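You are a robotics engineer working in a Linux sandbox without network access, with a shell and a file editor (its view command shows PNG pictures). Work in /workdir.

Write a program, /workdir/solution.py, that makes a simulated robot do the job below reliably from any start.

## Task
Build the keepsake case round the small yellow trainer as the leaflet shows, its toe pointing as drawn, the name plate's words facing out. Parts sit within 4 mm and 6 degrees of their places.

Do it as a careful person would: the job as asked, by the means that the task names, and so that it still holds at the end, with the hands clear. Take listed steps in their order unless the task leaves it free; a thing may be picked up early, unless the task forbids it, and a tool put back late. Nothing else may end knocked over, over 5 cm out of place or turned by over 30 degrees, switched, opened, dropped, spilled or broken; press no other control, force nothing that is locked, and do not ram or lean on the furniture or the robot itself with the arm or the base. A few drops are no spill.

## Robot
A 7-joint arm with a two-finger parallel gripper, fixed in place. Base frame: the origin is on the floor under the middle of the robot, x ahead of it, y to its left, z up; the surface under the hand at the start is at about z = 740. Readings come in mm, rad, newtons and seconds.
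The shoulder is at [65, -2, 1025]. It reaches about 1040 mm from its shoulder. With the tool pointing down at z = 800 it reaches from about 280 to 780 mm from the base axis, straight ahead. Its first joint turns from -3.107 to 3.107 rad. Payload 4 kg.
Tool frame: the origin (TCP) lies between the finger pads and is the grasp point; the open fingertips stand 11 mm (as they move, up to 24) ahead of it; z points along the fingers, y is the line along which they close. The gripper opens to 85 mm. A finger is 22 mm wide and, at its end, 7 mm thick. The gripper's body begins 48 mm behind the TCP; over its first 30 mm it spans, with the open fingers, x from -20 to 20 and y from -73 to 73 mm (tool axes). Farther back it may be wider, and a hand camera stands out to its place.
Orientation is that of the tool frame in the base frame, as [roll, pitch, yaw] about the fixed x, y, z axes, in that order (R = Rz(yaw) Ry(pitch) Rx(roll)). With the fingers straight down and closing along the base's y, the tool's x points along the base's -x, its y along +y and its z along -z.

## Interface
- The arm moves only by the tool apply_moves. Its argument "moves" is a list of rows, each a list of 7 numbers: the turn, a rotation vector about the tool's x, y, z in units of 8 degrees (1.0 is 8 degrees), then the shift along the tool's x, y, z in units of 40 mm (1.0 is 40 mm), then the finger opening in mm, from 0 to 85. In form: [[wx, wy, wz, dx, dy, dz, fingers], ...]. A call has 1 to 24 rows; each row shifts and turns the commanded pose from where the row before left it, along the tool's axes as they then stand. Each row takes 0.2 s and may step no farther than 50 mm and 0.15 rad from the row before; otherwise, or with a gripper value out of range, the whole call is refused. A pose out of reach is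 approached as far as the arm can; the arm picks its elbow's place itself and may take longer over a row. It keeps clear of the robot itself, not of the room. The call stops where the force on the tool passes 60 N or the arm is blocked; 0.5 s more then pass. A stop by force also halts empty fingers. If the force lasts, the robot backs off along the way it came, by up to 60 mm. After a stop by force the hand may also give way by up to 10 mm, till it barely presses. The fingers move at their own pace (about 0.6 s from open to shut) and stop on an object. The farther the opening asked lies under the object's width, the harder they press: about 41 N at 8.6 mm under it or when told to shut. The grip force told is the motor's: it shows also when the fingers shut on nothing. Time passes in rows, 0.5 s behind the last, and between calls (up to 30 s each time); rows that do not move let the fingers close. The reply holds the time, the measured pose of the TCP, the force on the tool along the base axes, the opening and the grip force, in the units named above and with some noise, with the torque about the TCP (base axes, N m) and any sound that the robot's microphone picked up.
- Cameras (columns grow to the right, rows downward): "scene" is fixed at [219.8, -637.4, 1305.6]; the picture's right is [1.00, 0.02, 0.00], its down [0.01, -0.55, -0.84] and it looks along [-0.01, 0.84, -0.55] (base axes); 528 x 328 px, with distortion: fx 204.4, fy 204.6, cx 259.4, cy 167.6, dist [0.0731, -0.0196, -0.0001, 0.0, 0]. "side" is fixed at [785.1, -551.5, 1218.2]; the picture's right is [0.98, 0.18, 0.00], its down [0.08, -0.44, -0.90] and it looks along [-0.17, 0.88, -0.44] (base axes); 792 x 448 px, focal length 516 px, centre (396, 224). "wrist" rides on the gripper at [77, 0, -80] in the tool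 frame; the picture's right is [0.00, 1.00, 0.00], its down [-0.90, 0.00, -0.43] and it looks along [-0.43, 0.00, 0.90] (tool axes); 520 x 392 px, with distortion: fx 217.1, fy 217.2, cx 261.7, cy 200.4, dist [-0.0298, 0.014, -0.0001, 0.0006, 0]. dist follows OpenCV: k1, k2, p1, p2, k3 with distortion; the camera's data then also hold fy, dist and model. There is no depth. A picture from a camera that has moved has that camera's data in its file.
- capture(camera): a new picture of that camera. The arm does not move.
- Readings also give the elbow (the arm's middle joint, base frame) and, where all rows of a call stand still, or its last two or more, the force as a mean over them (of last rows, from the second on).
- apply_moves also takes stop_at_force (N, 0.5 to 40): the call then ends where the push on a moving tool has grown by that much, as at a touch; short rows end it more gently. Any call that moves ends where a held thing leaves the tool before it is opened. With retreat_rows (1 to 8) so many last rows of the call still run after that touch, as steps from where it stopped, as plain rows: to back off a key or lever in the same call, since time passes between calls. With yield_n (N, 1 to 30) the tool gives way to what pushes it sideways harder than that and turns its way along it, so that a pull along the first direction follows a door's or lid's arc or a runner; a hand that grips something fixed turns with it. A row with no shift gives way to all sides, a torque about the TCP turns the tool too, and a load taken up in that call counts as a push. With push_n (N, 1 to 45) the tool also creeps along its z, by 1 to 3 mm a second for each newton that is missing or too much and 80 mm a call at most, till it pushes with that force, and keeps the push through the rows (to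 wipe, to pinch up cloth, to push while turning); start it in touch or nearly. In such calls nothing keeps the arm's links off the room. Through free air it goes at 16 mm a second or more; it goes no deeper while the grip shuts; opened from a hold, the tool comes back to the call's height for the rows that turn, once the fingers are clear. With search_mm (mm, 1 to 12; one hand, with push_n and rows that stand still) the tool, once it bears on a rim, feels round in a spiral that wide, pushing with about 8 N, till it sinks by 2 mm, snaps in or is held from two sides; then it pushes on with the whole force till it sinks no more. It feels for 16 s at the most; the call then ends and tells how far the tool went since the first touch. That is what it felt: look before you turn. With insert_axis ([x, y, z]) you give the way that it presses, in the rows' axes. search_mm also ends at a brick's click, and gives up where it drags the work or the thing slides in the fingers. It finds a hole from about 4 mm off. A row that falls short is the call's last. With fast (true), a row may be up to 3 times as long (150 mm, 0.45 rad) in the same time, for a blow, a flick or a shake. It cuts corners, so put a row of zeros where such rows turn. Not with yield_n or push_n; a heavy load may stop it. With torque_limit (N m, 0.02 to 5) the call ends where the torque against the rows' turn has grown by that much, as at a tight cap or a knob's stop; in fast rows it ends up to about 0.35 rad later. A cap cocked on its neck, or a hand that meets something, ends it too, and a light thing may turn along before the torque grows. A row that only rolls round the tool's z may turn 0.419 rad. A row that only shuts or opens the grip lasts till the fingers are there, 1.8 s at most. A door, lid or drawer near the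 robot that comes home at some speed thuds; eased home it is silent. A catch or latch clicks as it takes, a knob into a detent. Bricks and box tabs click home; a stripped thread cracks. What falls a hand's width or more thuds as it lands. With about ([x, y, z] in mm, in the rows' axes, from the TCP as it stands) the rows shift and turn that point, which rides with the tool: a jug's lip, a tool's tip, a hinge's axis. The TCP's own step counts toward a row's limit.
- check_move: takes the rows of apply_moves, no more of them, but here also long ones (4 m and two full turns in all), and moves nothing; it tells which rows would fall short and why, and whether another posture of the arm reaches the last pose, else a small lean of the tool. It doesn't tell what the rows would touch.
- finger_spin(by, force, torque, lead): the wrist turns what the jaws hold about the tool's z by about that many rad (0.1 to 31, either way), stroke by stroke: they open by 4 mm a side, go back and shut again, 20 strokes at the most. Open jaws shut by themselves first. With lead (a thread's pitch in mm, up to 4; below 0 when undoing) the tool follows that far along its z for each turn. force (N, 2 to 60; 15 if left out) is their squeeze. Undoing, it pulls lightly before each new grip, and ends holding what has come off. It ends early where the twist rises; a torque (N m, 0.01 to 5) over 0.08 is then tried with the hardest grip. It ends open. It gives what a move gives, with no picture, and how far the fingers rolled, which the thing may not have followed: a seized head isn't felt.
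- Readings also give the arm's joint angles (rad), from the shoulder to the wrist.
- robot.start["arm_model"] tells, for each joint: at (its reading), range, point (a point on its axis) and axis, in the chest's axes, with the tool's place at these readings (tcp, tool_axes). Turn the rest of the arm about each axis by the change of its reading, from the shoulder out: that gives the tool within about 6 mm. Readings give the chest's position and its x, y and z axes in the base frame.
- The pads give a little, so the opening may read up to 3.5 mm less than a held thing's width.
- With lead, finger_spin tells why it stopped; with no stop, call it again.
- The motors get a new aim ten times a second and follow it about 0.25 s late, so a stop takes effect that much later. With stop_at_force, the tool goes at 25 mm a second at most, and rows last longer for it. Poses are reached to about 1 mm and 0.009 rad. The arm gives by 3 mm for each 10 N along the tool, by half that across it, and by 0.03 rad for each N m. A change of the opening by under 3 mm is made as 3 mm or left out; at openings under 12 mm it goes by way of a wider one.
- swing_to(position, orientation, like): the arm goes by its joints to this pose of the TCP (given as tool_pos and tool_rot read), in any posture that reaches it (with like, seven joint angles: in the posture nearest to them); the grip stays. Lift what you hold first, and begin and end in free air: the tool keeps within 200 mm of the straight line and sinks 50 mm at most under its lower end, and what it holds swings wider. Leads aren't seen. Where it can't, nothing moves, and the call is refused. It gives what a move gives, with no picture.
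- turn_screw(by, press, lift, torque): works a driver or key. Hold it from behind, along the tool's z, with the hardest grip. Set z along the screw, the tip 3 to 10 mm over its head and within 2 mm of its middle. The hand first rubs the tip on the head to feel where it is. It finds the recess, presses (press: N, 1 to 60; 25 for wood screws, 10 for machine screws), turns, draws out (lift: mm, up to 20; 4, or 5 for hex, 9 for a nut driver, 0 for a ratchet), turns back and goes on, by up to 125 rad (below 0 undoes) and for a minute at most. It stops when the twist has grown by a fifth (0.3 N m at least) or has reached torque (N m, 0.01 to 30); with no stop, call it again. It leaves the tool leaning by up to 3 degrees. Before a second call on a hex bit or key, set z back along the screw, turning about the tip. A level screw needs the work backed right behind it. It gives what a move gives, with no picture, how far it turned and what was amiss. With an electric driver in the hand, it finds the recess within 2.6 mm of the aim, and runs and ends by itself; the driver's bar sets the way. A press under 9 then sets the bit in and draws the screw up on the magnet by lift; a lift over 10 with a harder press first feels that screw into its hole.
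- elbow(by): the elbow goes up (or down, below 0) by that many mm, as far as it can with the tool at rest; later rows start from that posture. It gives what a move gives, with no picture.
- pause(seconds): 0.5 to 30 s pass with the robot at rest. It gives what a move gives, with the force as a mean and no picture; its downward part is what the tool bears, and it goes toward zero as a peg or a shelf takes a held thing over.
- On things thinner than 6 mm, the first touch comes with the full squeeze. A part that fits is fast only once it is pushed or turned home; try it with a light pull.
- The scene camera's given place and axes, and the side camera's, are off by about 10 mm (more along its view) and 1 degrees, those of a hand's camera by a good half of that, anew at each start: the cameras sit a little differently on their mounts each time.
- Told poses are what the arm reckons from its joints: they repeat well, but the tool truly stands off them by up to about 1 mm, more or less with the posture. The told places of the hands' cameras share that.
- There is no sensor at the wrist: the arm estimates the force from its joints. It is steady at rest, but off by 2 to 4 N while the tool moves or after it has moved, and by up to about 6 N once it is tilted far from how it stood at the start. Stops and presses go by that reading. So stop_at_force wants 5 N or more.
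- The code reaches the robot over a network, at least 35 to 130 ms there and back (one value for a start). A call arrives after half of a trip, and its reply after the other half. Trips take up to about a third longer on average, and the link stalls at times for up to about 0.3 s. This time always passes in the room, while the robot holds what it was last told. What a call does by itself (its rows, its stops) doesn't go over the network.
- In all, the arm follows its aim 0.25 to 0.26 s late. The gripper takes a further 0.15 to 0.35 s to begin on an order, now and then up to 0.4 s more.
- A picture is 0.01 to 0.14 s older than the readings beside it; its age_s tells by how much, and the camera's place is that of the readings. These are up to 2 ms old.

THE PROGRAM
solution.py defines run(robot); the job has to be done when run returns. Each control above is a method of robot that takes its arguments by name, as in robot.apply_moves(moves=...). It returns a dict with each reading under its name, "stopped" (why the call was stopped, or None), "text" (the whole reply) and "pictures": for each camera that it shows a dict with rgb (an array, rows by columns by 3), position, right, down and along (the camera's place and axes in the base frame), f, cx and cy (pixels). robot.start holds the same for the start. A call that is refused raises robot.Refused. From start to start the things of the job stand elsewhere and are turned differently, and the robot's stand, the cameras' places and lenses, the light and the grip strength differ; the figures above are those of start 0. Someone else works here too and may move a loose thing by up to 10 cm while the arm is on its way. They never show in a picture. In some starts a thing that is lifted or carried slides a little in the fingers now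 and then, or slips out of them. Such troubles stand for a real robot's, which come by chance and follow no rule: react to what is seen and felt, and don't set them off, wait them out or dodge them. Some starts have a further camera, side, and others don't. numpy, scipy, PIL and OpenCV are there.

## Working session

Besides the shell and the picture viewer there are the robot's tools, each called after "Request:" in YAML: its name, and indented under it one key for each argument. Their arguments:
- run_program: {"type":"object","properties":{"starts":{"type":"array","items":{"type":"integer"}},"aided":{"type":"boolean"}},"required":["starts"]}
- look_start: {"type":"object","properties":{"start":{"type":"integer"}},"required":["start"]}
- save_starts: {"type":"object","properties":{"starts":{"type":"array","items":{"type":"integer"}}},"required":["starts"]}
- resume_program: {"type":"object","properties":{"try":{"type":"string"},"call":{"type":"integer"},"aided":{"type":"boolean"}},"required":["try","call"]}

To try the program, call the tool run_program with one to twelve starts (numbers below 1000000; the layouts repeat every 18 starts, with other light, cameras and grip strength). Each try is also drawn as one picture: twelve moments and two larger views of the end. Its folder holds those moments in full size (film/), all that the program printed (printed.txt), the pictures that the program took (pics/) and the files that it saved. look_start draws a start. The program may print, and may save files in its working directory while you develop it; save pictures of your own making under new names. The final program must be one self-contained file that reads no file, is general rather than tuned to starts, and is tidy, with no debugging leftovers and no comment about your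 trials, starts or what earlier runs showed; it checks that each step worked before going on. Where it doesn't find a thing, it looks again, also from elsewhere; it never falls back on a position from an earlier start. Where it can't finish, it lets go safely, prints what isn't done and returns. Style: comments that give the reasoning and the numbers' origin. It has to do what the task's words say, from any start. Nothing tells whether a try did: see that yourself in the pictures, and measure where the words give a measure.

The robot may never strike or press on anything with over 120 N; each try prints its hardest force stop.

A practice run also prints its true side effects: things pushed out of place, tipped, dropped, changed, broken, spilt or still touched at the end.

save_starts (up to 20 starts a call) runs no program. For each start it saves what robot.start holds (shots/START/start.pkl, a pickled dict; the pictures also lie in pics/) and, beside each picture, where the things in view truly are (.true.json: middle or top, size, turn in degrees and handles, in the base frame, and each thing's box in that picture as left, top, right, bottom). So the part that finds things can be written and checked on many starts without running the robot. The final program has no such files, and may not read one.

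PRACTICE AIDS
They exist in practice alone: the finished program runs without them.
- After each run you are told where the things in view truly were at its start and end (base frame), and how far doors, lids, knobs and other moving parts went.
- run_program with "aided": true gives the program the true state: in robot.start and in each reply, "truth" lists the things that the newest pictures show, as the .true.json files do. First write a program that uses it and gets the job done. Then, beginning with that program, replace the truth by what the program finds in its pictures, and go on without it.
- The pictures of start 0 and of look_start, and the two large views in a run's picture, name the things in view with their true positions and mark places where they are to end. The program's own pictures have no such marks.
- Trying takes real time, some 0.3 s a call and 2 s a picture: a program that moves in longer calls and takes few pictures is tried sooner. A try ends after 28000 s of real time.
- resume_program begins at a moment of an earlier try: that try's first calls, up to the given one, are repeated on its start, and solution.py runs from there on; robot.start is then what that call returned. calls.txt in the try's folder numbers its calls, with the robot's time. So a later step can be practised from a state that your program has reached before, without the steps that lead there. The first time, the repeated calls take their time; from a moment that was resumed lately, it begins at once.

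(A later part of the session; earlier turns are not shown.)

```bash
cd /workdir; cat src/c_see.py src/d_search.py src/e_fit.py
```

```text
# --------------------------------------------------------------------------- pictures

class View:
    """A picture of the wrist camera, with the hand as it stood."""

    def __init__(self, picture, tool, opening):
        self.rgb = picture['rgb']
        self.image = self.rgb.astype(np.float32)
        self.tool, self.opening = tool, opening
        self.focal = np.array([picture['f'], picture.get('fy', picture['f'])])
        self.centre = np.array([picture['cx'], picture['cy']])
        self.dist = picture.get('dist', [0.0] * 5)
        self.in_front = fingers(opening).at(tool)

    def behind(self, solids):
        """The same view, knowing of more that is in the way."""
        view = copy.copy(self)
        view.in_front = self.in_front + solids
        return view

    def keen(self):
        """The same view with the redness as a fourth colour, which is what a pane changes most."""
        view = copy.copy(self)
        view.image = np.dstack([0.7 * self.image, 400 * chroma(self)[..., 0]])
        return view

    def pixels(self, points, mount):
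        """Where points (..., 3) show; `mount` is the camera's pose in the tool frame."""
        local = carry(inv(self.tool @ mount), points)
        depth = np.maximum(local[..., 2], 1.0)
        x, y = np.clip(local[..., 0] / depth, -2, 2), np.clip(local[..., 1] / depth, -2, 2)
        k1, k2, p1, p2, k3 = self.dist
        r = x * x + y * y
        gain = 1 + r * (k1 + r * (k2 + r * k3))
        bent = [x * gain + 2 * p1 * x * y + p2 * (r + 2 * x * x),
                y * gain + p1 * (r + 2 * y * y) + 2 * p2 * x * y]
        return np.stack(bent, -1) * self.focal + self.centre

    def rays(self, mount):
        """The line of sight of every pixel, as a unit vector."""
        pixels = np.indices(self.rgb.shape[1::-1], float).T.reshape(-1, 1, 2)
        flat = cv2.undistortPoints((pixels - self.centre) / self.focal, np.eye(3), np.array(self.dist))
        rays = np.c_[flat[:, 0], np.ones(len(flat))] @ (self.tool @ mount)[:3, :3].T
        return (rays / np.linalg.norm(rays, axis=1)[:, None]).reshape(self.rgb.shape)

    def eye(self, mount):
        return (self.tool @ mount)[:3, 3]

    def shows(self, points, mount):
        """Which points (n, 3) are in the picture and not behind the fingers."""
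        pixels = self.pixels(points, mount)
        inside = ((pixels > 3) & (pixels < np.array(self.rgb.shape[1::-1]) - 4)).all(1)
        inside[inside] = ~self.in_front.hide(self.eye(mount), points[inside], slack=-1.5)
        return inside


def told_mount(picture, tool):
    """The wrist camera's pose in the tool frame as told, which is off by up to some 12 mm."""
    camera = shift(*picture['position'])
    axes = np.column_stack([picture['right'], picture['down'], picture['along']])
    camera[:3, :3] = Rotation.from_matrix(axes).as_matrix()
    return inv(tool) @ camera


def sample(image, pixels):
    """The image's values at pixels (rows, columns, 2), between the pixel centres too."""
    return cv2.remap(image, pixels.astype(np.float32), None, cv2.INTER_CUBIC,
                     borderMode=cv2.BORDER_REPLICATE)


# --------------------------------------------------------------------------- finding by colour

# Each material's log(red/green) and log(green/blue), less those of the blue-grey table.
MATERIALS = dict(table=(0, 0), white=(0.09, 0.05), pine=(0.17, 0.24), oak=(0.37, 0.37),
                 felt=(-0.06, -0.26), yellow=(0.30, 0.75))


def chroma(view):
    logs = np.log(cv2.GaussianBlur(view.rgb, (0, 0), 0.8).astype(np.float32) + 8)
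    return logs[..., :2] - logs[..., 1:]


def table_chroma(views):
    """The light's cast: the table is the least red of the greyish things, and fills much."""
    values = np.concatenate([chroma(view)[:230:2, ::2].reshape(-1, 2) for view in views])
    values = values[np.abs(values[:, 1]) < 0.15]
    return np.median(values[values[:, 0] < np.percentile(values[:, 0], 45)], axis=0)


def materials(view, cast):
    """Each pixel's nearest material, as an index; the first ratio varies half as much."""
    values = np.minimum(chroma(view) - cast, (1.0, 0.75))[:, :, None]
    return (((values - np.array(list(MATERIALS.values()))) * (2, 1)) ** 2).sum(3).argmin(2)


def ring(x0, x1, y0, y1, z, grow=0.0, count=8):
    """Points along the sides of a level rectangle that is grown by `grow`."""
    x0, x1, y0, y1 = x0 - grow, x1 + grow, y0 - grow, y1 + grow
    along = (np.arange(count) + 0.5) / count
    return ([(x0 + (x1 - x0) * t, y, z) for t in along for y in (y0, y1)]
            + [(x, y0 + (y1 - y0) * t, z) for t in along for x in (x0, x1)])


def search(marks, views, mount, cast, middle, radius, yaws, cell, taken=()):
    """The upright pose within `radius` of `middle` at which most marks show their colour.

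    Marks are groups of (materials, points of the thing). Returns the pose and the share of
    points that agree, each group counting the same and a point that isn't shown as 0.3.
    It keeps 150 mm from the poses that are `taken`.
    """
    extent = max(np.linalg.norm(np.array(points)[:, :2], axis=1).max() for _, points in marks)
    inner, border = int(radius / cell), int(extent / cell) + 1
    ticks = cell * np.arange(-inner - border, inner + border + 1.0)
    labels = [materials(view, cast) for view in views]

    def level(z):
        """For each material, the share of the views that show it at this height."""
        points = np.stack(np.broadcast_arrays(ticks[:, None], ticks, z), -1).reshape(-1, 3) + middle
        votes = np.zeros((len(MATERIALS), len(points)), np.float32)
        for view, label in zip(views, labels):
            shown = np.flatnonzero(view.shows(points, mount))
            column, row = np.round(view.pixels(points[shown], mount)).astype(int).T
            votes[label[row, column], shown] += 1
        return votes.reshape(-1, len(ticks), len(ticks))

    levels = {z: level(z) for z in {point[2] for _, points in marks for point in points}}
    layers = []
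    for names, points in marks:
        wanted = [list(MATERIALS).index(name) for name in names.split()]
        for z in {point[2] for point in points}:
            total = levels[z].sum(0)
            share = np.where(total > 0, levels[z][wanted].sum(0) / np.maximum(total, 1), 0.3)
            layers.append(((share / len(points) / len(marks)).astype(np.float32),
                           [point for point in points if point[2] == z]))
    size, best = 2 * inner + 1, (None, -1.0)
    barred = np.zeros((size, size), np.float32)
    for pose in taken:
        cv2.circle(barred, ((pose[:3, 3] - middle)[1::-1] / cell + inner).astype(int).tolist(), 150 // cell, -1, -1)
    for yaw in yaws:
        score = barred.copy()
        for layer, points in layers:
            for i, j in np.round(carry(turn(z=yaw), points)[:, :2] / cell).astype(int) + border:
                score += layer[i:i + size, j:j + size]
        score = cv2.GaussianBlur(score, (0, 0), 1.0)
        i, j = np.unravel_index(score.argmax(), score.shape)
        if score[i, j] > best[1]:
            best = shift(*middle) @ shift(cell * (i - inner), cell * (j - inner)) @ turn(z=yaw), score[i, j]
    return best


# --------------------------------------------------------------------------- measuring by edges

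class Trace:
    """A model's edges as points in one view, and how sharp the picture is across each."""

    PITCH = 0.25  # pixels between the samples across an edge

    def __init__(self, view, mount, edges, solids, reach):
        lengths = np.linalg.norm(edges[:, 1] - edges[:, 0], axis=1)
        counts = np.clip(lengths / 3, 2, 24).astype(int)
        which = np.repeat(np.arange(len(edges)), counts)
        share = np.concatenate([(np.arange(count) + 1) / (count + 1) for count in counts])
        ways = (edges[:, 1] - edges[:, 0])[which]
        points = edges[which, 0] + share[:, None] * ways
        pixels = view.pixels(points, mount)
        along = view.pixels(points + ways / lengths[which, None], mount) - pixels
        scale = np.linalg.norm(along, axis=1)
        shown = view.shows(points, mount) & ~solids.hide(view.eye(mount), points) & (scale > 0.15)
        self.view, self.points, self.pixels = view, points[shown], pixels[shown]
        self.which = which[shown]
        along = along[shown] / scale[shown, None]
        self.across = np.column_stack([along[:, 1], -along[:, 0]])
        self.offsets = np.arange(-reach, reach + self.PITCH / 2, self.PITCH)
        self.strength = np.zeros((len(self.points), len(self.offsets)), np.float32)
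        self.dark = np.zeros(len(self.points), bool)
        if shown.any():
            # The change of colour over 1.5 pixels, three lines side by side against the grain.
            spots = np.arange(-reach - 0.75, reach + 0.75 + self.PITCH / 2, self.PITCH)
            lines = self.pixels[:, None] + spots[:, None] * self.across[:, None]
            colour = sum(sample(view.image, lines + side * along[:, None]) for side in (-1, 0, 1)) / 3
            self.strength = np.linalg.norm(colour[:, 6:] - colour[:, :-6], axis=2)
            self.dark = colour[..., :3].max((1, 2)) < 60

    def slopes(self, frame, mount):
        """Pixels across each edge for a unit of step() of the thing in `frame`, and of the mount."""
        moved = [self.view.pixels(carry(frame @ step(unit) @ inv(frame), self.points), mount)
                 for unit in 0.01 * np.eye(6)]
        moved += [self.view.pixels(self.points, mount @ step(unit)) for unit in 0.01 * np.eye(6)]
        return ((np.array(moved) - self.pixels) * self.across).sum(2).T / 0.01

    def nearest(self, least):
        """For each point, the offset of the best edge, nearer ones preferred, and if there is one."""
        g, rows = self.strength, np.arange(len(self.points))
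        peak = (g[:, 1:-1] >= g[:, :-2]) & (g[:, 1:-1] > g[:, 2:]) & (g[:, 1:-1] > least)
        nearness = 1 / (1 + (2 * self.offsets[1:-1] / self.offsets[-1]) ** 2)
        k = (peak * np.sqrt(g[:, 1:-1]) * nearness).argmax(1) + 1
        a, b, c = g[rows, k - 1], g[rows, k], g[rows, k + 1]
        return self.offsets[k] + self.PITCH * (a - c) / np.minimum(2 * (a - 2 * b + c), -1e-6), peak.any(1)


class Fit:
    """Moves a model until its edges lie on those in the views.

    It is free to move by step() in `frame`, about as far as the six `spread` values say (0: not
    at all). With `hunt`, every place within that many spreads is tried before it is refined.
    """

    LEAST = 9.0   # the weakest change of colour that counts as an edge; the grain makes about 4
    NOISE = 0.6   # pixels; more than an edge point's scatter, as neighbours share their errors

    def __init__(self, edges, solids, pose, others, views, mount, frame, spread,
                 hunt=0.0, reaches=(3, 2, 1.5, 1.5), mount_spread=(0,) * 6):
        self.model, self.others, self.views = (edges, solids), others, views
        self.start, self.start_mount, self.frame = pose, mount, frame
        self.spread = np.r_[spread, mount_spread].astype(float)
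        self.change = np.zeros(12)
        if hunt:
            self.hunt(hunt)
        for reach in reaches:
            self.refine(reach)
        traces = self.traces(1.5)
        found = [trace.nearest(self.LEAST) for trace in traces]
        self.hits = np.concatenate([there & (np.abs(offset) < 0.8) for offset, there in found])
        # An edge that isn't found in deep shadow says little against the fit.
        counts = np.where(np.concatenate([trace.dark for trace in traces]) & ~self.hits, 0.3, 1)
        self.support = self.hits.sum() / max(counts.sum(), 12)
        # A model that is off along its length still finds its long edges, so those along its x and
        # along its y are also counted apart. Edges under 8 mm are too short to be told apart.
        spans = np.abs(edges[:, 1] - edges[:, 0])[np.concatenate([trace.which for trace in traces])]
        groups = [(spans.argmax(1) == way) & (spans.max(1) > 8) for way in (0, 1)]
        self.weakest = min([self.support] + [self.hits[group].sum() / counts[group].sum()
                                             for group in groups if group.sum() >= 9])

    @property
    def pose(self):
        return self.frame @ step(self.change[:6]) @ inv(self.frame) @ self.start

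    @property
    def mount(self):
        return self.start_mount @ step(self.change[6:])

    def traces(self, reach):
        edges, solids = self.model
        return [Trace(view, self.mount, carry(self.pose, edges), solids.at(self.pose) + self.others, reach)
                for view in self.views]

    def slopes(self, traces):
        frame = self.frame @ step(self.change[:6])
        return np.concatenate([trace.slopes(frame, self.mount) for trace in traces])

    def hunt(self, spreads):
        """Try a grid, about a pixel fine, over the three freedoms that move the edges most."""
        slopes = self.slopes(self.traces(1))
        if len(slopes) < 6:
            return
        sweep = np.sqrt((slopes ** 2).mean(0)) * self.spread * spreads
        free = [k for k in np.argsort(-sweep)[:3] if sweep[k] > 0]
        grid = np.array(list(itertools.product(*[
            np.linspace(-1, 1, 2 * int(min(sweep[k], 15)) + 3) * self.spread[k] * spreads for k in free])))
        reach = int(min(np.abs(slopes[:, free]).dot(grid[-1]).max(), 60)) + 2
        strength = np.concatenate([trace.strength for trace in self.traces(reach)])
        strength = strength / (strength + 2 * self.LEAST)   # a faint edge counts nearly like a bold one
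        score = -0.002 * len(slopes) * ((grid / self.spread[free]) ** 2).sum(1)
        for slope, profile in zip(slopes[:, free], strength):
            spots = np.round((grid @ slope + reach) / Trace.PITCH).astype(int)
            score += profile[np.clip(spots, 0, len(profile) - 1)]
        self.change[free] = grid[score.argmax()]

    def refine(self, reach):
        """Least squares on the edges found within `reach` pixels, stray ones weighted down."""
        traces = self.traces(reach)
        offsets, there = map(np.concatenate, zip(*[trace.nearest(self.LEAST) for trace in traces]))
        free = self.spread > 0
        slopes, offsets = self.slopes(traces)[there][:, free], offsets[there]
        prior, change = self.spread[free] ** -2, np.zeros(free.sum())
        for _ in range(5):
            weight = self.NOISE ** -2 / (1 + ((offsets - slopes @ change) / (reach / 3)) ** 2)
            normal = slopes.T @ (slopes * weight[:, None]) + np.diag(prior)
            change = np.linalg.solve(normal, slopes.T @ (weight * offsets) - prior * self.change[free])
        self.change[free] += change
        self.doubt = np.zeros(12)
        self.doubt[free] = np.sqrt(np.diag(np.linalg.inv(normal)))
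```

```bash
cd /workdir; cat src/f_things.py
```

```text
# --------------------------------------------------------------------------- the kit

def path(*points):
    """The edges from point to point."""
    return np.array(list(zip(points, points[1:])), float)


def outline(x0, x1, y0, y1, z):
    return path((x0, y0, z), (x1, y0, z), (x1, y1, z), (x0, y1, z), (x0, y0, z))


def uprights(spots, z0, z1):
    return np.array([((x, y, z0), (x, y, z1)) for x, y in spots], float)


def box_edges(x0, x1, y0, y1, z0, z1):
    return np.concatenate([outline(x0, x1, y0, y1, z1), outline(x0, x1, y0, y1, z0),
                           uprights(itertools.product((x0, x1), (y0, y1)), z0, z1)])


class Shape:
    """What a thing looks like and what room it takes, in its own frame.

    `spread` is how far it usually stands from where it is expected (a step() about its foot),
    `enough` the share of its edges that shows it to be there, `marks` as for search(), `twins`
    the turns that leave it looking much the same, though it isn't.
    """

    def __init__(self, colours, edges, solids, spread, enough=0.55, marks=None, twins=(), paint=None):
        self.colours, self.paint, self.glass = colours, paint, colours == 'glass'
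        self.edges, self.solids, self.spread = np.concatenate(edges), solids, spread
        self.enough, self.marks, self.twins = enough, marks, twins
        self.foot, self.middle = shift(z=solids.heights[0]), shift(*solids.middle[0])

    def turned(self, pose, way):
        """A pose turned about the shape's middle."""
        return pose @ self.middle @ way @ inv(self.middle)


# All sizes were measured in wrist pictures of the kit. The case's frame has its origin in the
# middle of the felt on the base's top, the plate's slot towards -y. A part's is in its top.
TABLE, TRAY, FLOOR = 740.0, 749.0, 760.0   # heights of the table, both trays and the base's top
FELT, RIM, LID_TOP = (-98, 98, -40, 40), (-129.7, 129.7, -87.8, 66.5), (-128, 128, -65, 65)
POST_HEIGHT, PEG = 102.0, 13.0
FREE = 36.0   # stands in for the depth of a place that has no rim: any touch within half of it is home
NOT_OAK = 'table white pine felt yellow'

BASE = Shape(
    'oak', [outline(*FELT, 1.3), outline(-30.5, 30.5, -78.1, -74.4, 0), outline(*RIM, 0)]
    + [outline(x - 4.8, x + 4.8, y - 4.8, y + 4.8, 0) for x in (-113, 113) for y in (-50, 50)],
    Boxes.of((*RIM, -20, 0)), (1.5, 1.5, 0.4, 0, 0, 0.5), twins=[180],
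    marks=[('felt', ring(*FELT, 0, -6)), ('oak', ring(*FELT, 0, 6)),
           ('oak', ring(*RIM, 0, -6)), (NOT_OAK, ring(*RIM, -20, 8))])

# The felt, and as slight bumps the sockets and the slot: nothing should be stood on their edges.
BASE_MARKS = Boxes.of((*FELT, 0, 1.3), (-31, 31, -79, -74, 0, 0.3),
                      *[(x - 5, x + 5, y - 5, y + 5, 0, 0.3) for x in (-113, 113) for y in (-50, 50)])

# A post has grooves in its +x and +y faces, 3.8 mm wide with a mouth of 6.6 mm at the top.
GROOVES = np.concatenate([path((-3.3, 9, 0), (-3.3, 3, 0), (3.3, 3, 0), (3.3, 9, 0)),
                          path((9, -3.3, 0), (3, -3.3, 0), (3, 3.3, 0), (9, 3.3, 0)),
                          uprights([(-1.9, 9), (1.9, 9), (9, -1.9), (9, 1.9)], -POST_HEIGHT, -10)])
POST = Shape(
    'oak', [GROOVES, path((-3.3, 9, 0), (-9, 9, 0), (-9, -9, 0), (9, -9, 0), (9, -3.3, 0)),
     path((3.3, 9, 0), (9, 9, 0), (9, 3.3, 0)), box_edges(-9, 9, -9, 9, -POST_HEIGHT, 0)[4:],
     box_edges(-4.5, 4.5, -4.5, 4.5, -POST_HEIGHT - PEG, -POST_HEIGHT)[4:]],
    Boxes.of((-9, 9, -9, 9, -POST_HEIGHT, 0), (-4.5, 4.5, -4.5, 4.5, -POST_HEIGHT - PEG, -POST_HEIGHT)),
    (1.5, 1.5, 0.3, 0, 0, 1.5))

# The back wall is a 4 mm board between two such posts, its felt and grooves towards -y.
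WALL_ENDS = shift(x=-113) @ turn(z=-90), shift(x=113) @ turn(z=180)
WALL_BOARD = (-104, 104, -2, 2, -POST_HEIGHT, -2)
WALL = Shape(
    'oak felt', [box_edges(*WALL_BOARD)[:8:2]] + [carry(end, POST.edges) for end in WALL_ENDS],
    Boxes.of(WALL_BOARD) + POST.solids.at(WALL_ENDS[0]) + POST.solids.at(WALL_ENDS[1]),
    (1.5, 1.5, 0.3, 0, 0, 0.5), twins=[180],
    paint=lambda points, normals: 1 * ((normals[:, 1] < -1e-6) & (np.abs(points[:, 0]) < 104)))


def slab(colours, length, height, **more):
    """A 3 mm sheet on its edge; between the rails of its holder it leans by 2 degrees or so."""
    span = (-length / 2, length / 2, -1.5, 1.5, -height, 0)
    return Shape(colours, [box_edges(*span)], Boxes.of(span), (2, 0.4, 0.3, 1.5, 0, 0.3), **more)


SHORT_PANE, LONG_PANE = slab('glass', 90, 100, enough=0.45), slab('glass', 216, 100, enough=0.45)
PLATE = slab('yellow pine', 60, 30, enough=0.65, paint=lambda points, normals: 1 * (
    (normals[:, 1] < 0) & (np.abs(points[:, 0]) < 27) & (np.abs(points[:, 2] + 11.5) < 9)))

# The lid may lie with one side on the board, tilted by some 4 degrees.
LID = Shape(
    'oak yellow', [outline(*LID_TOP, -20), outline(-29.5, 29.5, -6.5, 6.5, -0.7)],
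    Boxes.of((*LID_TOP, -36, -20), (-30, 30, -7, 7, -20, 0)), (2, 2, 2, 2, 2, 1), enough=0.72,
    paint=lambda points, normals: 1 * (points[:, 2] > -19),
    marks=[('oak', ring(*LID_TOP, -20, -7)), ('oak', ring(*LID_TOP, -20, -35)),
           (NOT_OAK, ring(*LID_TOP, -20, 14))])

# The trainer's origin is under the middle of its sole, its toe towards +x. Its edges are the seams
# between yellow and white: the toe cap, the sole's sides, the eyelet strips and the heel patch.
TRAINER = Shape(
    'yellow',
    [path((41, 19, 33.5), (50.5, 11, 34), (56.8, 1, 34.5), (57.2, -9, 34.5), (50.5, -18, 34), (41, -24, 33.5)),
     path((-54, 22, 20), (-30, 21, 19), (-10, 22, 16), (10, 25, 14), (28, 27, 13), (45, 23, 12)),
     path((-54, -22, 20), (-30, -19, 19), (-5, -21, 15.5), (15, -26, 14), (32, -29, 13), (46, -27.5, 12))]
    + [path((-22, 13 * side, 65), (-21, 20.5 * side, 64), (0, 19.5 * side, 53), (16, 18.5 * side, 44.5),
            (22, 16 * side, 41), (23, 8 * side, 41)) for side in (-1, 1)]
    + [path((-56.5, 22 * side, 22), (-56.5, 22 * side, 47)) for side in (-1, 1)],
    Boxes.of((-80, -22, -19, 19, 0, 62), (-22, 10, -18, 18, 0, 44), (10, 70, -20, 15, 0, 30),
             (-84, -76, -8, 8, 0, 73)),
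    (2, 2, 0.4, 0, 0, 1.5), enough=0.66, twins=[180],
    marks=[('yellow', [(x, y, 36) for x in (-40, -20, 0, 20) for y in (-23, 23)] + [(34, y, 36) for y in (-14, 0, 14)]),
           ('white', [(68, y, 26) for y in (-12, 0, 12)] + [(76, 0, 26)]),
           ('white pine', [(x, 0, 52) for x in (-10, 0, 10)]),
           ('pine table oak felt', ring(-84, 84, -32, 32, 26, 14, 4))])

# The rack holds the wall and the panes, the board the posts and the plate; the trainer stands on it.
RACK_TOP, BOARD_TOP = (-145, 145, -100, 100), (-135, 135, -150, 150)
RACK = Shape(
    'pine', [outline(*RACK_TOP, 0)],
    Boxes.of((*RACK_TOP, -9, 0), *[(x - 13, x + 13, 57, 83, 0, 16) for x in (-113, 113)],
             *[(x - half, x + half, y + 2 * side, y + 8 * side, 0, 18)
               for x, y, half in ((0, 0, 70), (-70, -70, 30), (70, -70, 30)) for side in (-1, 1)]),
    (2, 2, 0.3, 0, 0, 0.7),
    marks=[('pine white', ring(*RACK_TOP, 0, -7)), ('pine white', ring(*RACK_TOP, 0, -50)),
           ('table white oak', ring(*RACK_TOP, 0, 7))])
BOARD = Shape(
    'pine', [outline(*BOARD_TOP, 0)],
    Boxes.of((*BOARD_TOP, -9, 0), *[(x - 13, x + 13, -88, -62, 0, 16) for x in (-105, -45)],
             *[(-95, -55, -128 + 2 * side, -128 + 8 * side, 0, 9) for side in (-1, 1)]),
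    (2, 2, 0.3, 0, 0, 0.7),
    marks=[('pine oak', ring(*BOARD_TOP, 0, -7)), ('pine', ring(*BOARD_TOP, 0, -25)),
           ('table white oak', ring(*BOARD_TOP, 0, 7))])

# The leaflet's origin is the middle of its foot; it leans back (+y) by 25 degrees.
LEAFLET = Shape(
    'white oak yellow felt', [carry(turn(x=-25), path((-210, 0, 292), (-210, 0, 0), (210, 0, 0), (210, 0, 292)))],
    Boxes.of((-212, 212, -3, 6, 0, 295)).at(turn(x=-25)), (3, 3, 0, 0, 0, 1), enough=0.0,
    marks=[('white', [(x, 3, 6) for x in range(-200, 201, 25)]),
           ('table pine oak', [(x, -10, 6) for x in range(-200, 201, 25)]),
           ('white', [(x, 0.466 * z, z) for x in (-200, 200) for z in (30, 70)]),
           ('table pine oak', [(x, 0.466 * z, z) for x in (-224, 224) for z in (30, 70)])])


class Thing:
    """A thing and where it is: `local` is its pose on its `bearer`, which it moves with.

    A thing that stands by itself has no bearer; `level` is the height of its origin then.
    """

    def __init__(self, name, shape, level=None, marks=()):
        self.name, self.shape, self.level, self.marks = name, shape, level, list(marks)
        self.bearer = self.local = None

    @property
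    def pose(self):
        return self.local if self.bearer is None else self.bearer.pose @ self.local

    def put(self, pose, bearer=None):
        self.bearer, self.local = bearer, pose if bearer is None else inv(bearer.pose) @ pose


class Part(Thing):
    """A thing that goes into the case.

    `places` are the poses in the case that are equally right, `entry` is how deep it goes in.
    `holder` and `home` say where the kit keeps it, `sunk` how deep it stands in there.
    `grips` are for when it stands, `holds` as for odd_grips().
    """

    def __init__(self, name, shape, places, entry, grips, holds=(), holder=None, home=None, sunk=FREE, level=None):
        super().__init__(name, shape, level)
        self.places, self.entry, self.grips, self.holds = places, entry, grips, holds
        self.holder, self.home, self.sunk = holder, home, sunk
        self.grip = self.place = None   # as chosen by Job.plan()
        self.taken_from = None          # the pose and the bearer before it was last picked up
        self.as_gripped = None          # how it looked in the fingers before it was lifted
        self.lost_at = None             # where it was last known to be, till it is seen again
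        self.astray = False             # whether it may lie any way
        self.missed = False             # whether a last look has failed to show it


class Grip:
    """The tool's pose on a part, for a point of the part that is to lie `depth` behind the tips.

    `taking` and `leaving` are the open hand's poses from the grip outwards, for a part that has fallen.
    """

    def __init__(self, point, heading, lean, width, cost, slope=0.0, depth=11.0, play=22.0):
        self.width, self.cost = width, cost
        self.pose = (shift(*point) @ turn(y=slope) @ pointing_down(heading, lean)
                     @ shift(z=depth - fingertip(width)))
        self.opening = min(width + play, 78)
        self.taking = self.leaving = np.array([shift(z=back) @ self.pose for back in (0, 15, 30, 45)])
        self.wedged = 0.0   # how much wider the fingers stand until the part is lifted

    def holds(self, gap):
        """Whether the fingers are on the part; the pads may give by 3.5 mm, empty they read under 1."""
        return max(self.width - 3.5, 1.0) < gap < self.width + 2


def edge_grips(width, offsets):
    """From above, 25 mm down a top edge. Upright and central is best: the part can't swing then."""
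    return [Grip((x, 0, -25), heading, lean, width, abs(lean) / 10 + abs(x) / 15)
            for x in offsets for heading in (0, 180) for lean in range(-40, 21, 10)]


POST_GRIPS = [Grip((0, 0, -22), heading, lean, 18, abs(lean) / 10)
              for heading in (0, 90, 180, 270) for lean in range(-40, 21, 10)]
# The case leaves no room to take the trainer by its sides, so the heel's wall is pinched. That
# wall is 7 mm thick and slopes by 7 degrees; with the pads along it, the trainer hangs level.
TRAINER_GRIPS = [Grip((-76.5, 0, 55), heading, lean, 7, abs(lean) / 8, slope=7)
                 for heading in (90, 270) for lean in range(-30, 21, 10)]
# The slot is 25 mm from the long pane, too near for the fingers' links: the plate goes by its ends.
PLATE_GRIPS = [Grip((0, y, -5), heading, lean, 60, abs(lean) / 15 + abs(y) / 6)
               for y in (0, -4) for heading in (90, 270) for lean in range(-25, 26, 5)]
# The lid's handle is taken across or by its ends, whichever lets the tool lean out to reach it.
LID_GRIPS = [Grip((0, 0, -3 - 3 * (abs(lean) < 25)), heading, lean, width, abs(lean) / 15 + width / 60)
             for heading, width in ((0, 14), (90, 60), (180, 14), (270, 60)) for lean in range(-50, 21, 10)]


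@functools.cache
def odd_grips(part):
    """Grips from all sides on a fallen part, the cheaper the more of the pads is on it.

    Its holds are (point, heading, width, slope, how far the fingertips may go past the point crosswise).
    """
    pad = np.array(list(itertools.product(np.arange(-10.75, 11, 0.5), [0], np.arange(-19.75, 0, 0.5))))
    solids, grips = part.shape.solids, []
    for (point, heading, width, slope, beyond), lean in itertools.product(part.holds, range(-180, 180, 10)):
        along, across = np.abs(turn(z=lean)[:2, 0])
        depth = np.clip((beyond - 11 * along) / max(across, 1e-6), -40, 11)
        grip = Grip(point, heading, lean, width, abs(point[0]) / 40, slope, depth, play=12)
        area = min(solids.contain(carry(grip.pose, pad + (0, side * (width / 2 - 0.2), fingertip(width)))).sum()
                   for side in (-1, 1)) / 4
        if area > (10 if part.shape is PLATE else 80) and hand(grip.opening).at(grip.pose).gap(solids) > 1:
            grip.cost += 2 * np.log2(440 / area)
            grip.taking = grip.leaving = np.array([grip.pose @ shift(z=-back) for back in (0, 15, 30, 45)])
            grips.append(grip)
    return grips + (scoops(part.shape) if part.shape.glass else [])


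def scoops(pane):
    """Grips on a pane that lies too flat for the hand to line up with it.

    One fingertip is slid under an edge with the hand at a slant. The fingers then wedge the edge
    between them, and as it is lifted the pane swings into line.
    """
    grips, half = [], pane.solids.half[0]
    for edge, heading, under, slant, overlap in itertools.product(
            (0, 90, 180, 270), (0, 180), (-1, 1), (20, 35, 50), (12, 8, 5)):
        frame = pane.middle @ turn(y=edge)
        length, _, depth = np.abs(frame[:3, :3]).T @ half
        for along in np.linspace(11 - length, length - 11, 2 * int(length / 20) + 1):
            cost = 2 * np.log2(20 / overlap) + slant / 12 + (abs(along) + depth) / 30
            grip = Grip(carry(frame, (along, 0, depth)), heading, 0, 3, cost, edge, overlap, play=12)
            corner = grip.pose @ shift(0, 1.5 * under, fingertip(3) - overlap) @ turn(x=-slant * under)
            tool = corner @ shift(0, -under * grip.opening / 2, overlap - fingertip(grip.opening))
            grip.taking = np.array([shift(*frame[:3, 2] * back) @ tool for back in (0, 8, 16)])
            grip.wedged = 9.0
            grips.append(grip)
    return grips


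def face_holds(xs, zs):
    return [((x, 0, z), heading, 3, 0, 99) for x in xs for z in zs for heading in (0, 180)]


# The fingertips stop 2 mm short of what a post lies on, and just short of the wall's board. For
# the thin plate they go down till they touch.
POST_HOLDS = [((0, 0, z), heading, 18, 0, beyond)
              for z in (-22, -50, -80) for heading in (0, 90, 180, 270) for beyond in (99, 7, 3)]
WALL_HOLDS = ([((x, 0, z), heading, 4, 0, 99) for x in (-50, 0, 50) for z in (-22, -82) for heading in (0, 180)]
              + [((x, 0, z), heading, 18, 0, -2.5 if heading % 180 else 99)
                 for x in (-113, 113) for z in (-22, -55) for heading in (0, 90, 180, 270)])
PLATE_HOLDS = (face_holds((-24, 0, 24), (-3, -15, -27))
               + [((0, 0, z), heading, 60, 0, beyond) for z in (-10, -15, -20) for heading in (90, 270) for beyond in (99, 2.3)]
               + [((x, 0, -15), heading, 30, 90, 1.8) for x in (-15, 0, 15) for heading in (90, 270)])


def kit():
    """The base, the trays and the leaflet; and the parts in the leaflet's order."""
    base, leaflet = Thing('base', BASE, FLOOR), Thing('leaflet', LEAFLET, TABLE)
    # What stands on a tray at the start tells which way round it is.
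    rack = Thing('rack', RACK, TRAY, [('oak felt', [(x, 70, 70) for x in range(-113, 114, 28)])])
    board = Thing('board', BOARD, TRAY, [('oak', [(x, -75, z) for x in (-105, -45) for z in (50, 90)])])

    def either_way(pose):
        return [pose, pose @ turn(z=180)]

    def pane(name, shape, place, home):
        holds = face_holds(np.linspace(-1, 1, 5) * (shape.solids.half[0, 0] - 12), (-12, -50, -88))
        return Part(name, shape, either_way(place), POST_HEIGHT, edge_grips(3, (0, -15, 15)), holds, rack, home, 18)

    def post(name, place, x):
        return Part(name, POST, [place], PEG, POST_GRIPS, POST_HOLDS, board, shift(x, -75, 118), 16)

    parts = [
        Part('back wall', WALL, [shift(0, 50, POST_HEIGHT)], PEG, edge_grips(4, (0, -15, 15)),
             WALL_HOLDS, rack, shift(0, 70, 118), 16),
        post('left post', shift(-113, -50, POST_HEIGHT), -105),
        post('right post', shift(113, -50, POST_HEIGHT) @ turn(z=90), -45),
        Part('trainer', TRAINER, [shift(0.7, 0.7, 1)], FREE, TRAINER_GRIPS, level=TRAY),
        pane('left pane', SHORT_PANE, shift(-113, 0, 100) @ turn(z=90), shift(-70, -70, 100)),
        pane('right pane', SHORT_PANE, shift(113, 0, 100) @ turn(z=90), shift(70, -70, 100)),
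        pane('long pane', LONG_PANE, shift(0, -50, 100), shift(0, 0, 100)),
        Part('name plate', PLATE, [shift(0, -76.25, 22)], 8, PLATE_GRIPS,
             PLATE_HOLDS, board, shift(-75, -128, 30), 9),
        Part('lid', LID, either_way(shift(z=128)), 5, LID_GRIPS, level=TRAY + 36)]
    return [base, board, rack, leaflet], parts
```

```bash
cd /workdir; cat src/f_zlost.py
```

```text
# --------------------------------------------------------------------------- finding what has fallen

def tinted(colour, panes):
    """A colour as it shows through a number of panes, each of which pulls it towards blue-green."""
    return (-0.14, 0.06) + 0.68 ** panes * (np.array(colour) - (-0.14, 0.06))


class Clues:
    """Where a view shows colours that the known things don't account for.

    `known` are (boxes, their materials). For each material that is `wanted`, `odds` tells pixel by
    pixel how much better it fits there than what is known, as a logarithm.
    """

    def __init__(self, view, mount, cast, known, wanted):
        self.view, self.mount, self.eye = view, mount, view.eye(mount)
        rays, size = view.rays(mount)[::2, ::2], view.rgb.shape[1::-1]
        depths = {}
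        for boxes, names in known + [(view.in_front, 'mixed')]:
            depth = boxes.depth(self.eye, rays.reshape(-1, 3), slack=-7 * (names == 'mixed'))
            depth = cv2.resize(depth.reshape(rays.shape[:2]), size, interpolation=cv2.INTER_NEAREST)
            depths[names] = np.minimum(depths.get(names, np.inf), depth)
        glass = depths.pop('glass', np.inf)
        self.depth = np.min(list(depths.values()), axis=0)
        seen = np.minimum(cv2.GaussianBlur(chroma(view), (0, 0), 0.8) - cast, (1.0, 0.75))

        def around(mask):
            return cv2.dilate(mask.astype(np.uint8), np.ones((5, 5))) > 0

        def like(one, two):
            """From 0 to 1, for a range of colours. Strong ones vary more, the second ratio twice as much."""
            spread = (0.012 + 0.06 * np.linalg.norm(two)) * np.array([1, 2])
            off, way = (seen - one) / spread, (two - one) / spread + 1e-6
            return np.exp(-0.5 * ((off - np.clip(off @ way / (way @ way), 0, 1)[..., None] * way) ** 2).sum(2))

        glazed, bare = around(glass < self.depth), around(glass >= self.depth)

        def shows(name, panes=0):
            """Whether a material shows, through the known panes and `panes` more."""
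            colour = np.array(MATERIALS[name])
            plain = like(tinted(colour, 0.6), tinted(colour, 1.6)) if panes else like(0.75 * colour, 1.2 * colour)
            return np.maximum(bare * plain, glazed * like(tinted(colour, 1.5 * panes), tinted(colour, 1.4 + 1.5 * panes)))

        zones = {name: np.any([around(depth == self.depth) for names, depth in depths.items() if name in names], axis=0)
                 for name in MATERIALS if any(name in names for names in depths)}
        usual = np.max([zone * shows(name) for name, zone in zones.items()], axis=0).clip(0.15)
        odds = [np.max([zone * shows(name, 1) for name, zone in zones.items()], axis=0) if sought == 'glass'
                else shows(sought) for sought in wanted]
        self.odds = np.log((0.05 + np.array(odds, np.float32)) / (0.05 + usual)).astype(np.float32)
        # Nothing is gained on things of many colours. Glass isn't told from the blend along a rim.
        mixed = around(depths['mixed'] == self.depth)
        self.odds[:, mixed] = self.odds[:, mixed].clip(max=0)
        if wanted == ['glass']:
            self.odds[:, mixed | (sum(around(depth == self.depth) for depth in depths.values()) > 1)] = 0
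        self.odds[:, view.image.mean(2) < 14] = 0

    def softened(self, width, strict):
        """A copy in which the odds are a mean over `width` mm at the table, those below 0 scaled by `strict`."""
        clues = copy.copy(self)
        pixels = 0.4 * width * self.view.focal[0] / (self.eye[2] - TABLE)
        clues.odds = np.array([cv2.GaussianBlur(np.maximum(odds, strict * odds), (0, 0), pixels) for odds in self.odds])
        return clues

    def score(self, points, normals, kinds):
        """The odds summed over the pixels that a skin covers; a normal is as long as its patch is large."""
        sight = self.eye - points
        distance = np.linalg.norm(sight, axis=-1)
        area = np.maximum((normals * sight).sum(-1), 0) / distance ** 3
        pixels = np.round(self.view.pixels(points, self.mount)).astype(int)
        column, row = np.moveaxis(np.clip(pixels, 0, np.array(self.depth.shape[::-1]) - 1), -1, 0)
        shown = (pixels[..., 0] == column) & (pixels[..., 1] == row) & (distance < self.depth[row, column] + 2)
        return (area * shown * self.odds[kinds, row, column]).sum(-1) * self.view.focal.prod()


def skin(solids, pitch):
    """Points on the faces of boxes, about `pitch` apart, and normals as long as their share of the area."""
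    points, normals = [], []
    for middle, axes, half in zip(solids.middle, solids.axes, solids.half):
        counts = np.ceil(2 * half / pitch).astype(int)
        for way, side in itertools.product(range(3), (-1, 1)):
            ticks = [[side] if k == way else (2 * np.arange(n) + 1) / n - 1 for k, n in enumerate(counts)]
            face = np.stack(np.meshgrid(*ticks), -1).reshape(-1, 3) * half @ axes.T + middle
            points.append(face)
            normals.append(np.tile(side * axes[:, way] * 4 * half.prod() / half[way] / len(face), (len(face), 1)))
    points, normals = np.concatenate(points), np.concatenate(normals)
    return points, normals


class Cover:
    """Rates poses of a shape by how well it covers the clues, and by whether it could lie so.

    The shape is taken as points, `fine` of them along its diagonal. While a pose is still far off,
    what speaks against it counts only by the share `strict`.
    """

    def __init__(self, shape, clues, ground, fine, strict=1.0):
        self.size = np.linalg.norm(np.ptp(shape.edges.reshape(-1, 3), axis=0))
        points, normals = skin(shape.solids, self.size / fine)
        outer = ~shape.solids.contain(points + 0.5 * normals / np.linalg.norm(normals, axis=1)[:, None])
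        self.points, self.normals = points[outer], normals[outer]
        self.kinds = shape.paint(self.points, self.normals) if shape.paint else 0
        self.clues, self.ground = [clue.softened(self.size / fine, strict) for clue in clues], ground
        # What a perfect match would score, were the odds 1.
        self.worth = np.linalg.norm(self.normals, axis=1).sum() / 4 * sum(
            (clue.view.focal[0] / (clue.eye[2] - TABLE)) ** 2 for clue in clues)

    def spots(self, poses):
        return spread_over(poses, self.points)

    def __call__(self, poses):
        spots, normals = self.spots(poses), self.normals @ poses[:, :3, :3].transpose(0, 2, 1)
        score = sum(clue.score(spots, normals, self.kinds) for clue in self.clues) / self.worth
        room = self.ground.room(spots)
        # It neither floats nor sinks in, and it rather lies low.
        return (score - 0.004 * np.maximum(room.min(1) - 2, 0) - 0.1 * np.clip(-room - 1, 0, 10).mean(1)
                - 0.001 * (spots[..., 2].mean(1) - TABLE))


class Ground:
    """The height of what is known, in cells of 2 mm round a point."""

    def __init__(self, solids, middle, radius=500):
        self.corner, self.heights = middle[:2] - radius, np.full((radius, radius), TABLE, np.float32)
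        points = skin(solids, 1.5)[0]
        np.maximum.at(self.heights, self.cells(points), points[:, 2])

    def cells(self, points):
        cells = np.clip((points[..., :2] - self.corner) / 2, 0, len(self.heights) - 1).astype(int)
        return cells[..., 0], cells[..., 1]

    def room(self, points):
        return points[..., 2] - self.heights[self.cells(points)]

    def snapped(self, shape, pose):
        """What lies within 3 mm of flat on level ground lies exactly so; the pictures tell that less well."""
        up = pose[2, :3]
        square = pose[:3, np.abs(up).argmax()] * np.sign(up[np.abs(up).argmax()])
        middle = shift(*(pose @ shape.middle)[:3, 3])
        flat = middle @ turn(*np.degrees(np.cross(square, (0, 0, 1)))) @ inv(middle) @ pose
        points = skin(shape.solids, 8)[0]
        spots = carry(flat, points)
        room = self.room(spots[spots[:, 2] < spots[:, 2].min() + 0.3])
        flat = shift(z=-room.min()) @ flat
        return flat if np.ptp(room) < 0.5 and np.abs(carry(flat, points) - carry(pose, points)).max() < 3 else pose

    def level_spots(self, shape, way, frames):
        """Poses, turned by `way` and any yaw, in which a shape rests on level ground with room round it."""
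        # The table's edges aren't known, but between the things that stand on it there is table.
        firm = cv2.fillConvexPoly(np.zeros(self.heights.shape, np.uint8), cv2.convexHull(
            np.argwhere(self.heights.T > TABLE).astype(np.int32)), 1) > 0
        firm = minimum_filter(firm, 9) & (maximum_filter(self.heights, 9) == minimum_filter(self.heights, 9))
        start = way @ inv(shape.middle)
        start = shift(z=-shape.solids.at(start).heights[0]) @ start
        points = carry(start, skin(shape.solids, 12)[0])
        grid = [shift(x, y) for x in range(-180, 181, 36) for y in range(-180, 181, 18)]
        poses = (np.array(frames)[:, None, None] @ np.array(grid)[:, None]
                 @ [turn(z=yaw) for yaw in range(0, 360, 20)]).reshape(-1, 4, 4)
        feet = self.cells(spread_over(poses, points[points[:, 2] < 0.3]))
        poses[:, 2, 3] = self.heights[feet].min(1)
        poses = poses[firm[feet].all(1) & (np.ptp(self.heights[feet], axis=1) < 0.5) & (poses[:, 2, 3] < FLOOR + 2)]
        spots = spread_over(poses, points)
        beside = maximum_filter(self.heights, 21)[self.cells(spots)].max(1)
        return poses[(self.room(spots).min(1) > -0.5) & (beside < poses[:, 2, 3] + 25)] @ start


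def likely_poses(shape, clues, ground, middle, radius, guesses=()):
    """The poses, lying any way, in which a shape best covers the clues; the best comes first.

    Thousands of random poses climb uphill in ever smaller steps, and the worse ones drop out.
    """
    random = np.random.default_rng(0)
    cover = Cover(shape, clues, ground, 7, 0.3)
    places = np.r_[middle[:2], TABLE] + random.uniform((-radius, -radius, 0), (radius, radius, 150), (200000, 3))
    promise = sum(np.max([clue.score(places[:, None], (clue.eye - places)[:, None], kind)
                          for kind in range(len(clue.odds))], axis=0) for clue in cover.clues)
    poses = np.tile(np.eye(4), (4000, 1, 1))
    poses[:, :3, 3] = places[np.argsort(-promise)[:8000:2]]
    poses[:, :3, :3] = Rotation.random(len(poses), random).as_matrix()
    # Half of them start square to the table, as things mostly lie.
    poses[::2, :3, :3] = (Rotation.from_euler('z', random.uniform(0, 7, (2000, 1))).as_matrix()
                          @ SQUARE_TURNS[random.integers(24, size=2000), :3, :3])
    poses = poses @ inv(shape.middle)
    poses[:, 2, 3] -= ground.room(cover.spots(poses)).min(1).clip(0)
    for keep, rounds, fine, strict in ((800, 20, 7, 0.2), (200, 50, 10, 0.5), (40, 150, 20, 1.0)):
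        cover = Cover(shape, clues, ground, fine, strict)
        scores = cover(poses)
        poses = np.array([*poses[np.argsort(-scores)[:keep]], *guesses])
        scores, count = cover(poses), len(poses)
        for _ in range(rounds):
            # A step moves some of the freedoms, by little or much; now and then it turns the shape over.
            steps = random.normal(size=(count, 6)) * (random.random((count, 6)) < 0.5) * random.lognormal(size=(count, 1))
            moves = np.tile(np.eye(4), (count, 1, 1))
            moves[:, :3, 3] = steps[:, :3] * cover.size / fine / 5
            moves[:, :3, :3] = Rotation.from_rotvec(steps[:, 3:] / fine).as_matrix()
            over = random.random(count) < 0.15
            moves[over] = SQUARE_TURNS[random.integers(24, size=over.sum())]
            moved = shape.turned(poses, moves)
            tried = cover(moved)
            poses[tried > scores], scores = moved[tried > scores], np.maximum(tried, scores)
    return poses[np.argsort(-scores)], cover


SQUARE_TURNS = np.array([turn(*vector) for vector in Rotation.create_group('O').as_rotvec(degrees=True)])


def best_fit(shape, poses, cover, views, mount, others):
    """Refine the best few of `poses` by their edges, each also in the ways round that look alike."""
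    starts = []
    corners = shape.solids.half[0] * list(itertools.product((-1, 1), repeat=3))
    for pose in poses:
        spots = carry(pose @ shape.middle, corners)
        if len(starts) < 4 and all(np.linalg.norm(spots[:, None] - other, axis=2).min(1).max() > 5 for _, other in starts):
            starts.append((pose, spots))
    if shape.glass:
        views = [view.keen() for view in views]

    def refined(pose, reaches):
        fit = Fit(shape.edges, shape.solids, pose, others, views, mount, pose @ shape.middle,
                  (4, 4, 4, 6, 6, 6), reaches=reaches)
        fit.colours = cover(fit.pose[None])[0]
        fit.merit = fit.support + 0.5 * fit.colours / max(cover(poses[:1])[0], 0.1)
        return fit

    fit = max((refined(pose, reaches) for pose, _ in starts for reaches in ((9, 6, 4, 3, 2, 1.5), (3, 3, 2, 1.5))),
              key=lambda fit: fit.merit)
    alike = [way for way in SQUARE_TURNS if np.abs(np.abs(way[:3, :3]) @ corners[-1] - corners[-1]).max() < 6]
    fits = [refined(shape.turned(fit.pose, way), (3, 2, 1.5)) for way in alike]
    note('ways', np.sort([fit.merit for fit in fits])[::-1])
    return max(fits, key=lambda fit: fit.merit)


def by_its_grooves(pose, views, mount, others):
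    """A post's pose, turned so that the two faces with dark middle stripes are its +x and +y."""
    ways, stripes = [pose @ turn(z=90 * k) for k in range(4)], []
    for way in ways:
        face, seen = carry(way, [[(9, y, z) for y in np.arange(-6.5, 7)] for z in range(-90, -14, 5)]), []
        for view in views:
            eye = carry(inv(way), view.eye(mount))
            shown = view.shows(face[:, 7], mount) & ~others.hide(view.eye(mount), face[:, 7])
            if eye[0] - 9 > max(0.6 * abs(eye[1]), 0.2 * abs(eye[2] + 50)) and shown.sum() > 4:
                light = np.log(np.median(sample(view.image, view.pixels(face[shown], mount)).sum(2), axis=0) + 20)
                seen.append(min(light[:4].max(), light[-4:].max()) - light[4:-4].min())
        stripes.append(max(seen, default=0.5))   # a groove makes about 1, a plain face 0
    note('grooves', np.array(stripes))
    return ways[np.argmax(stripes + np.roll(stripes, -1))]
```

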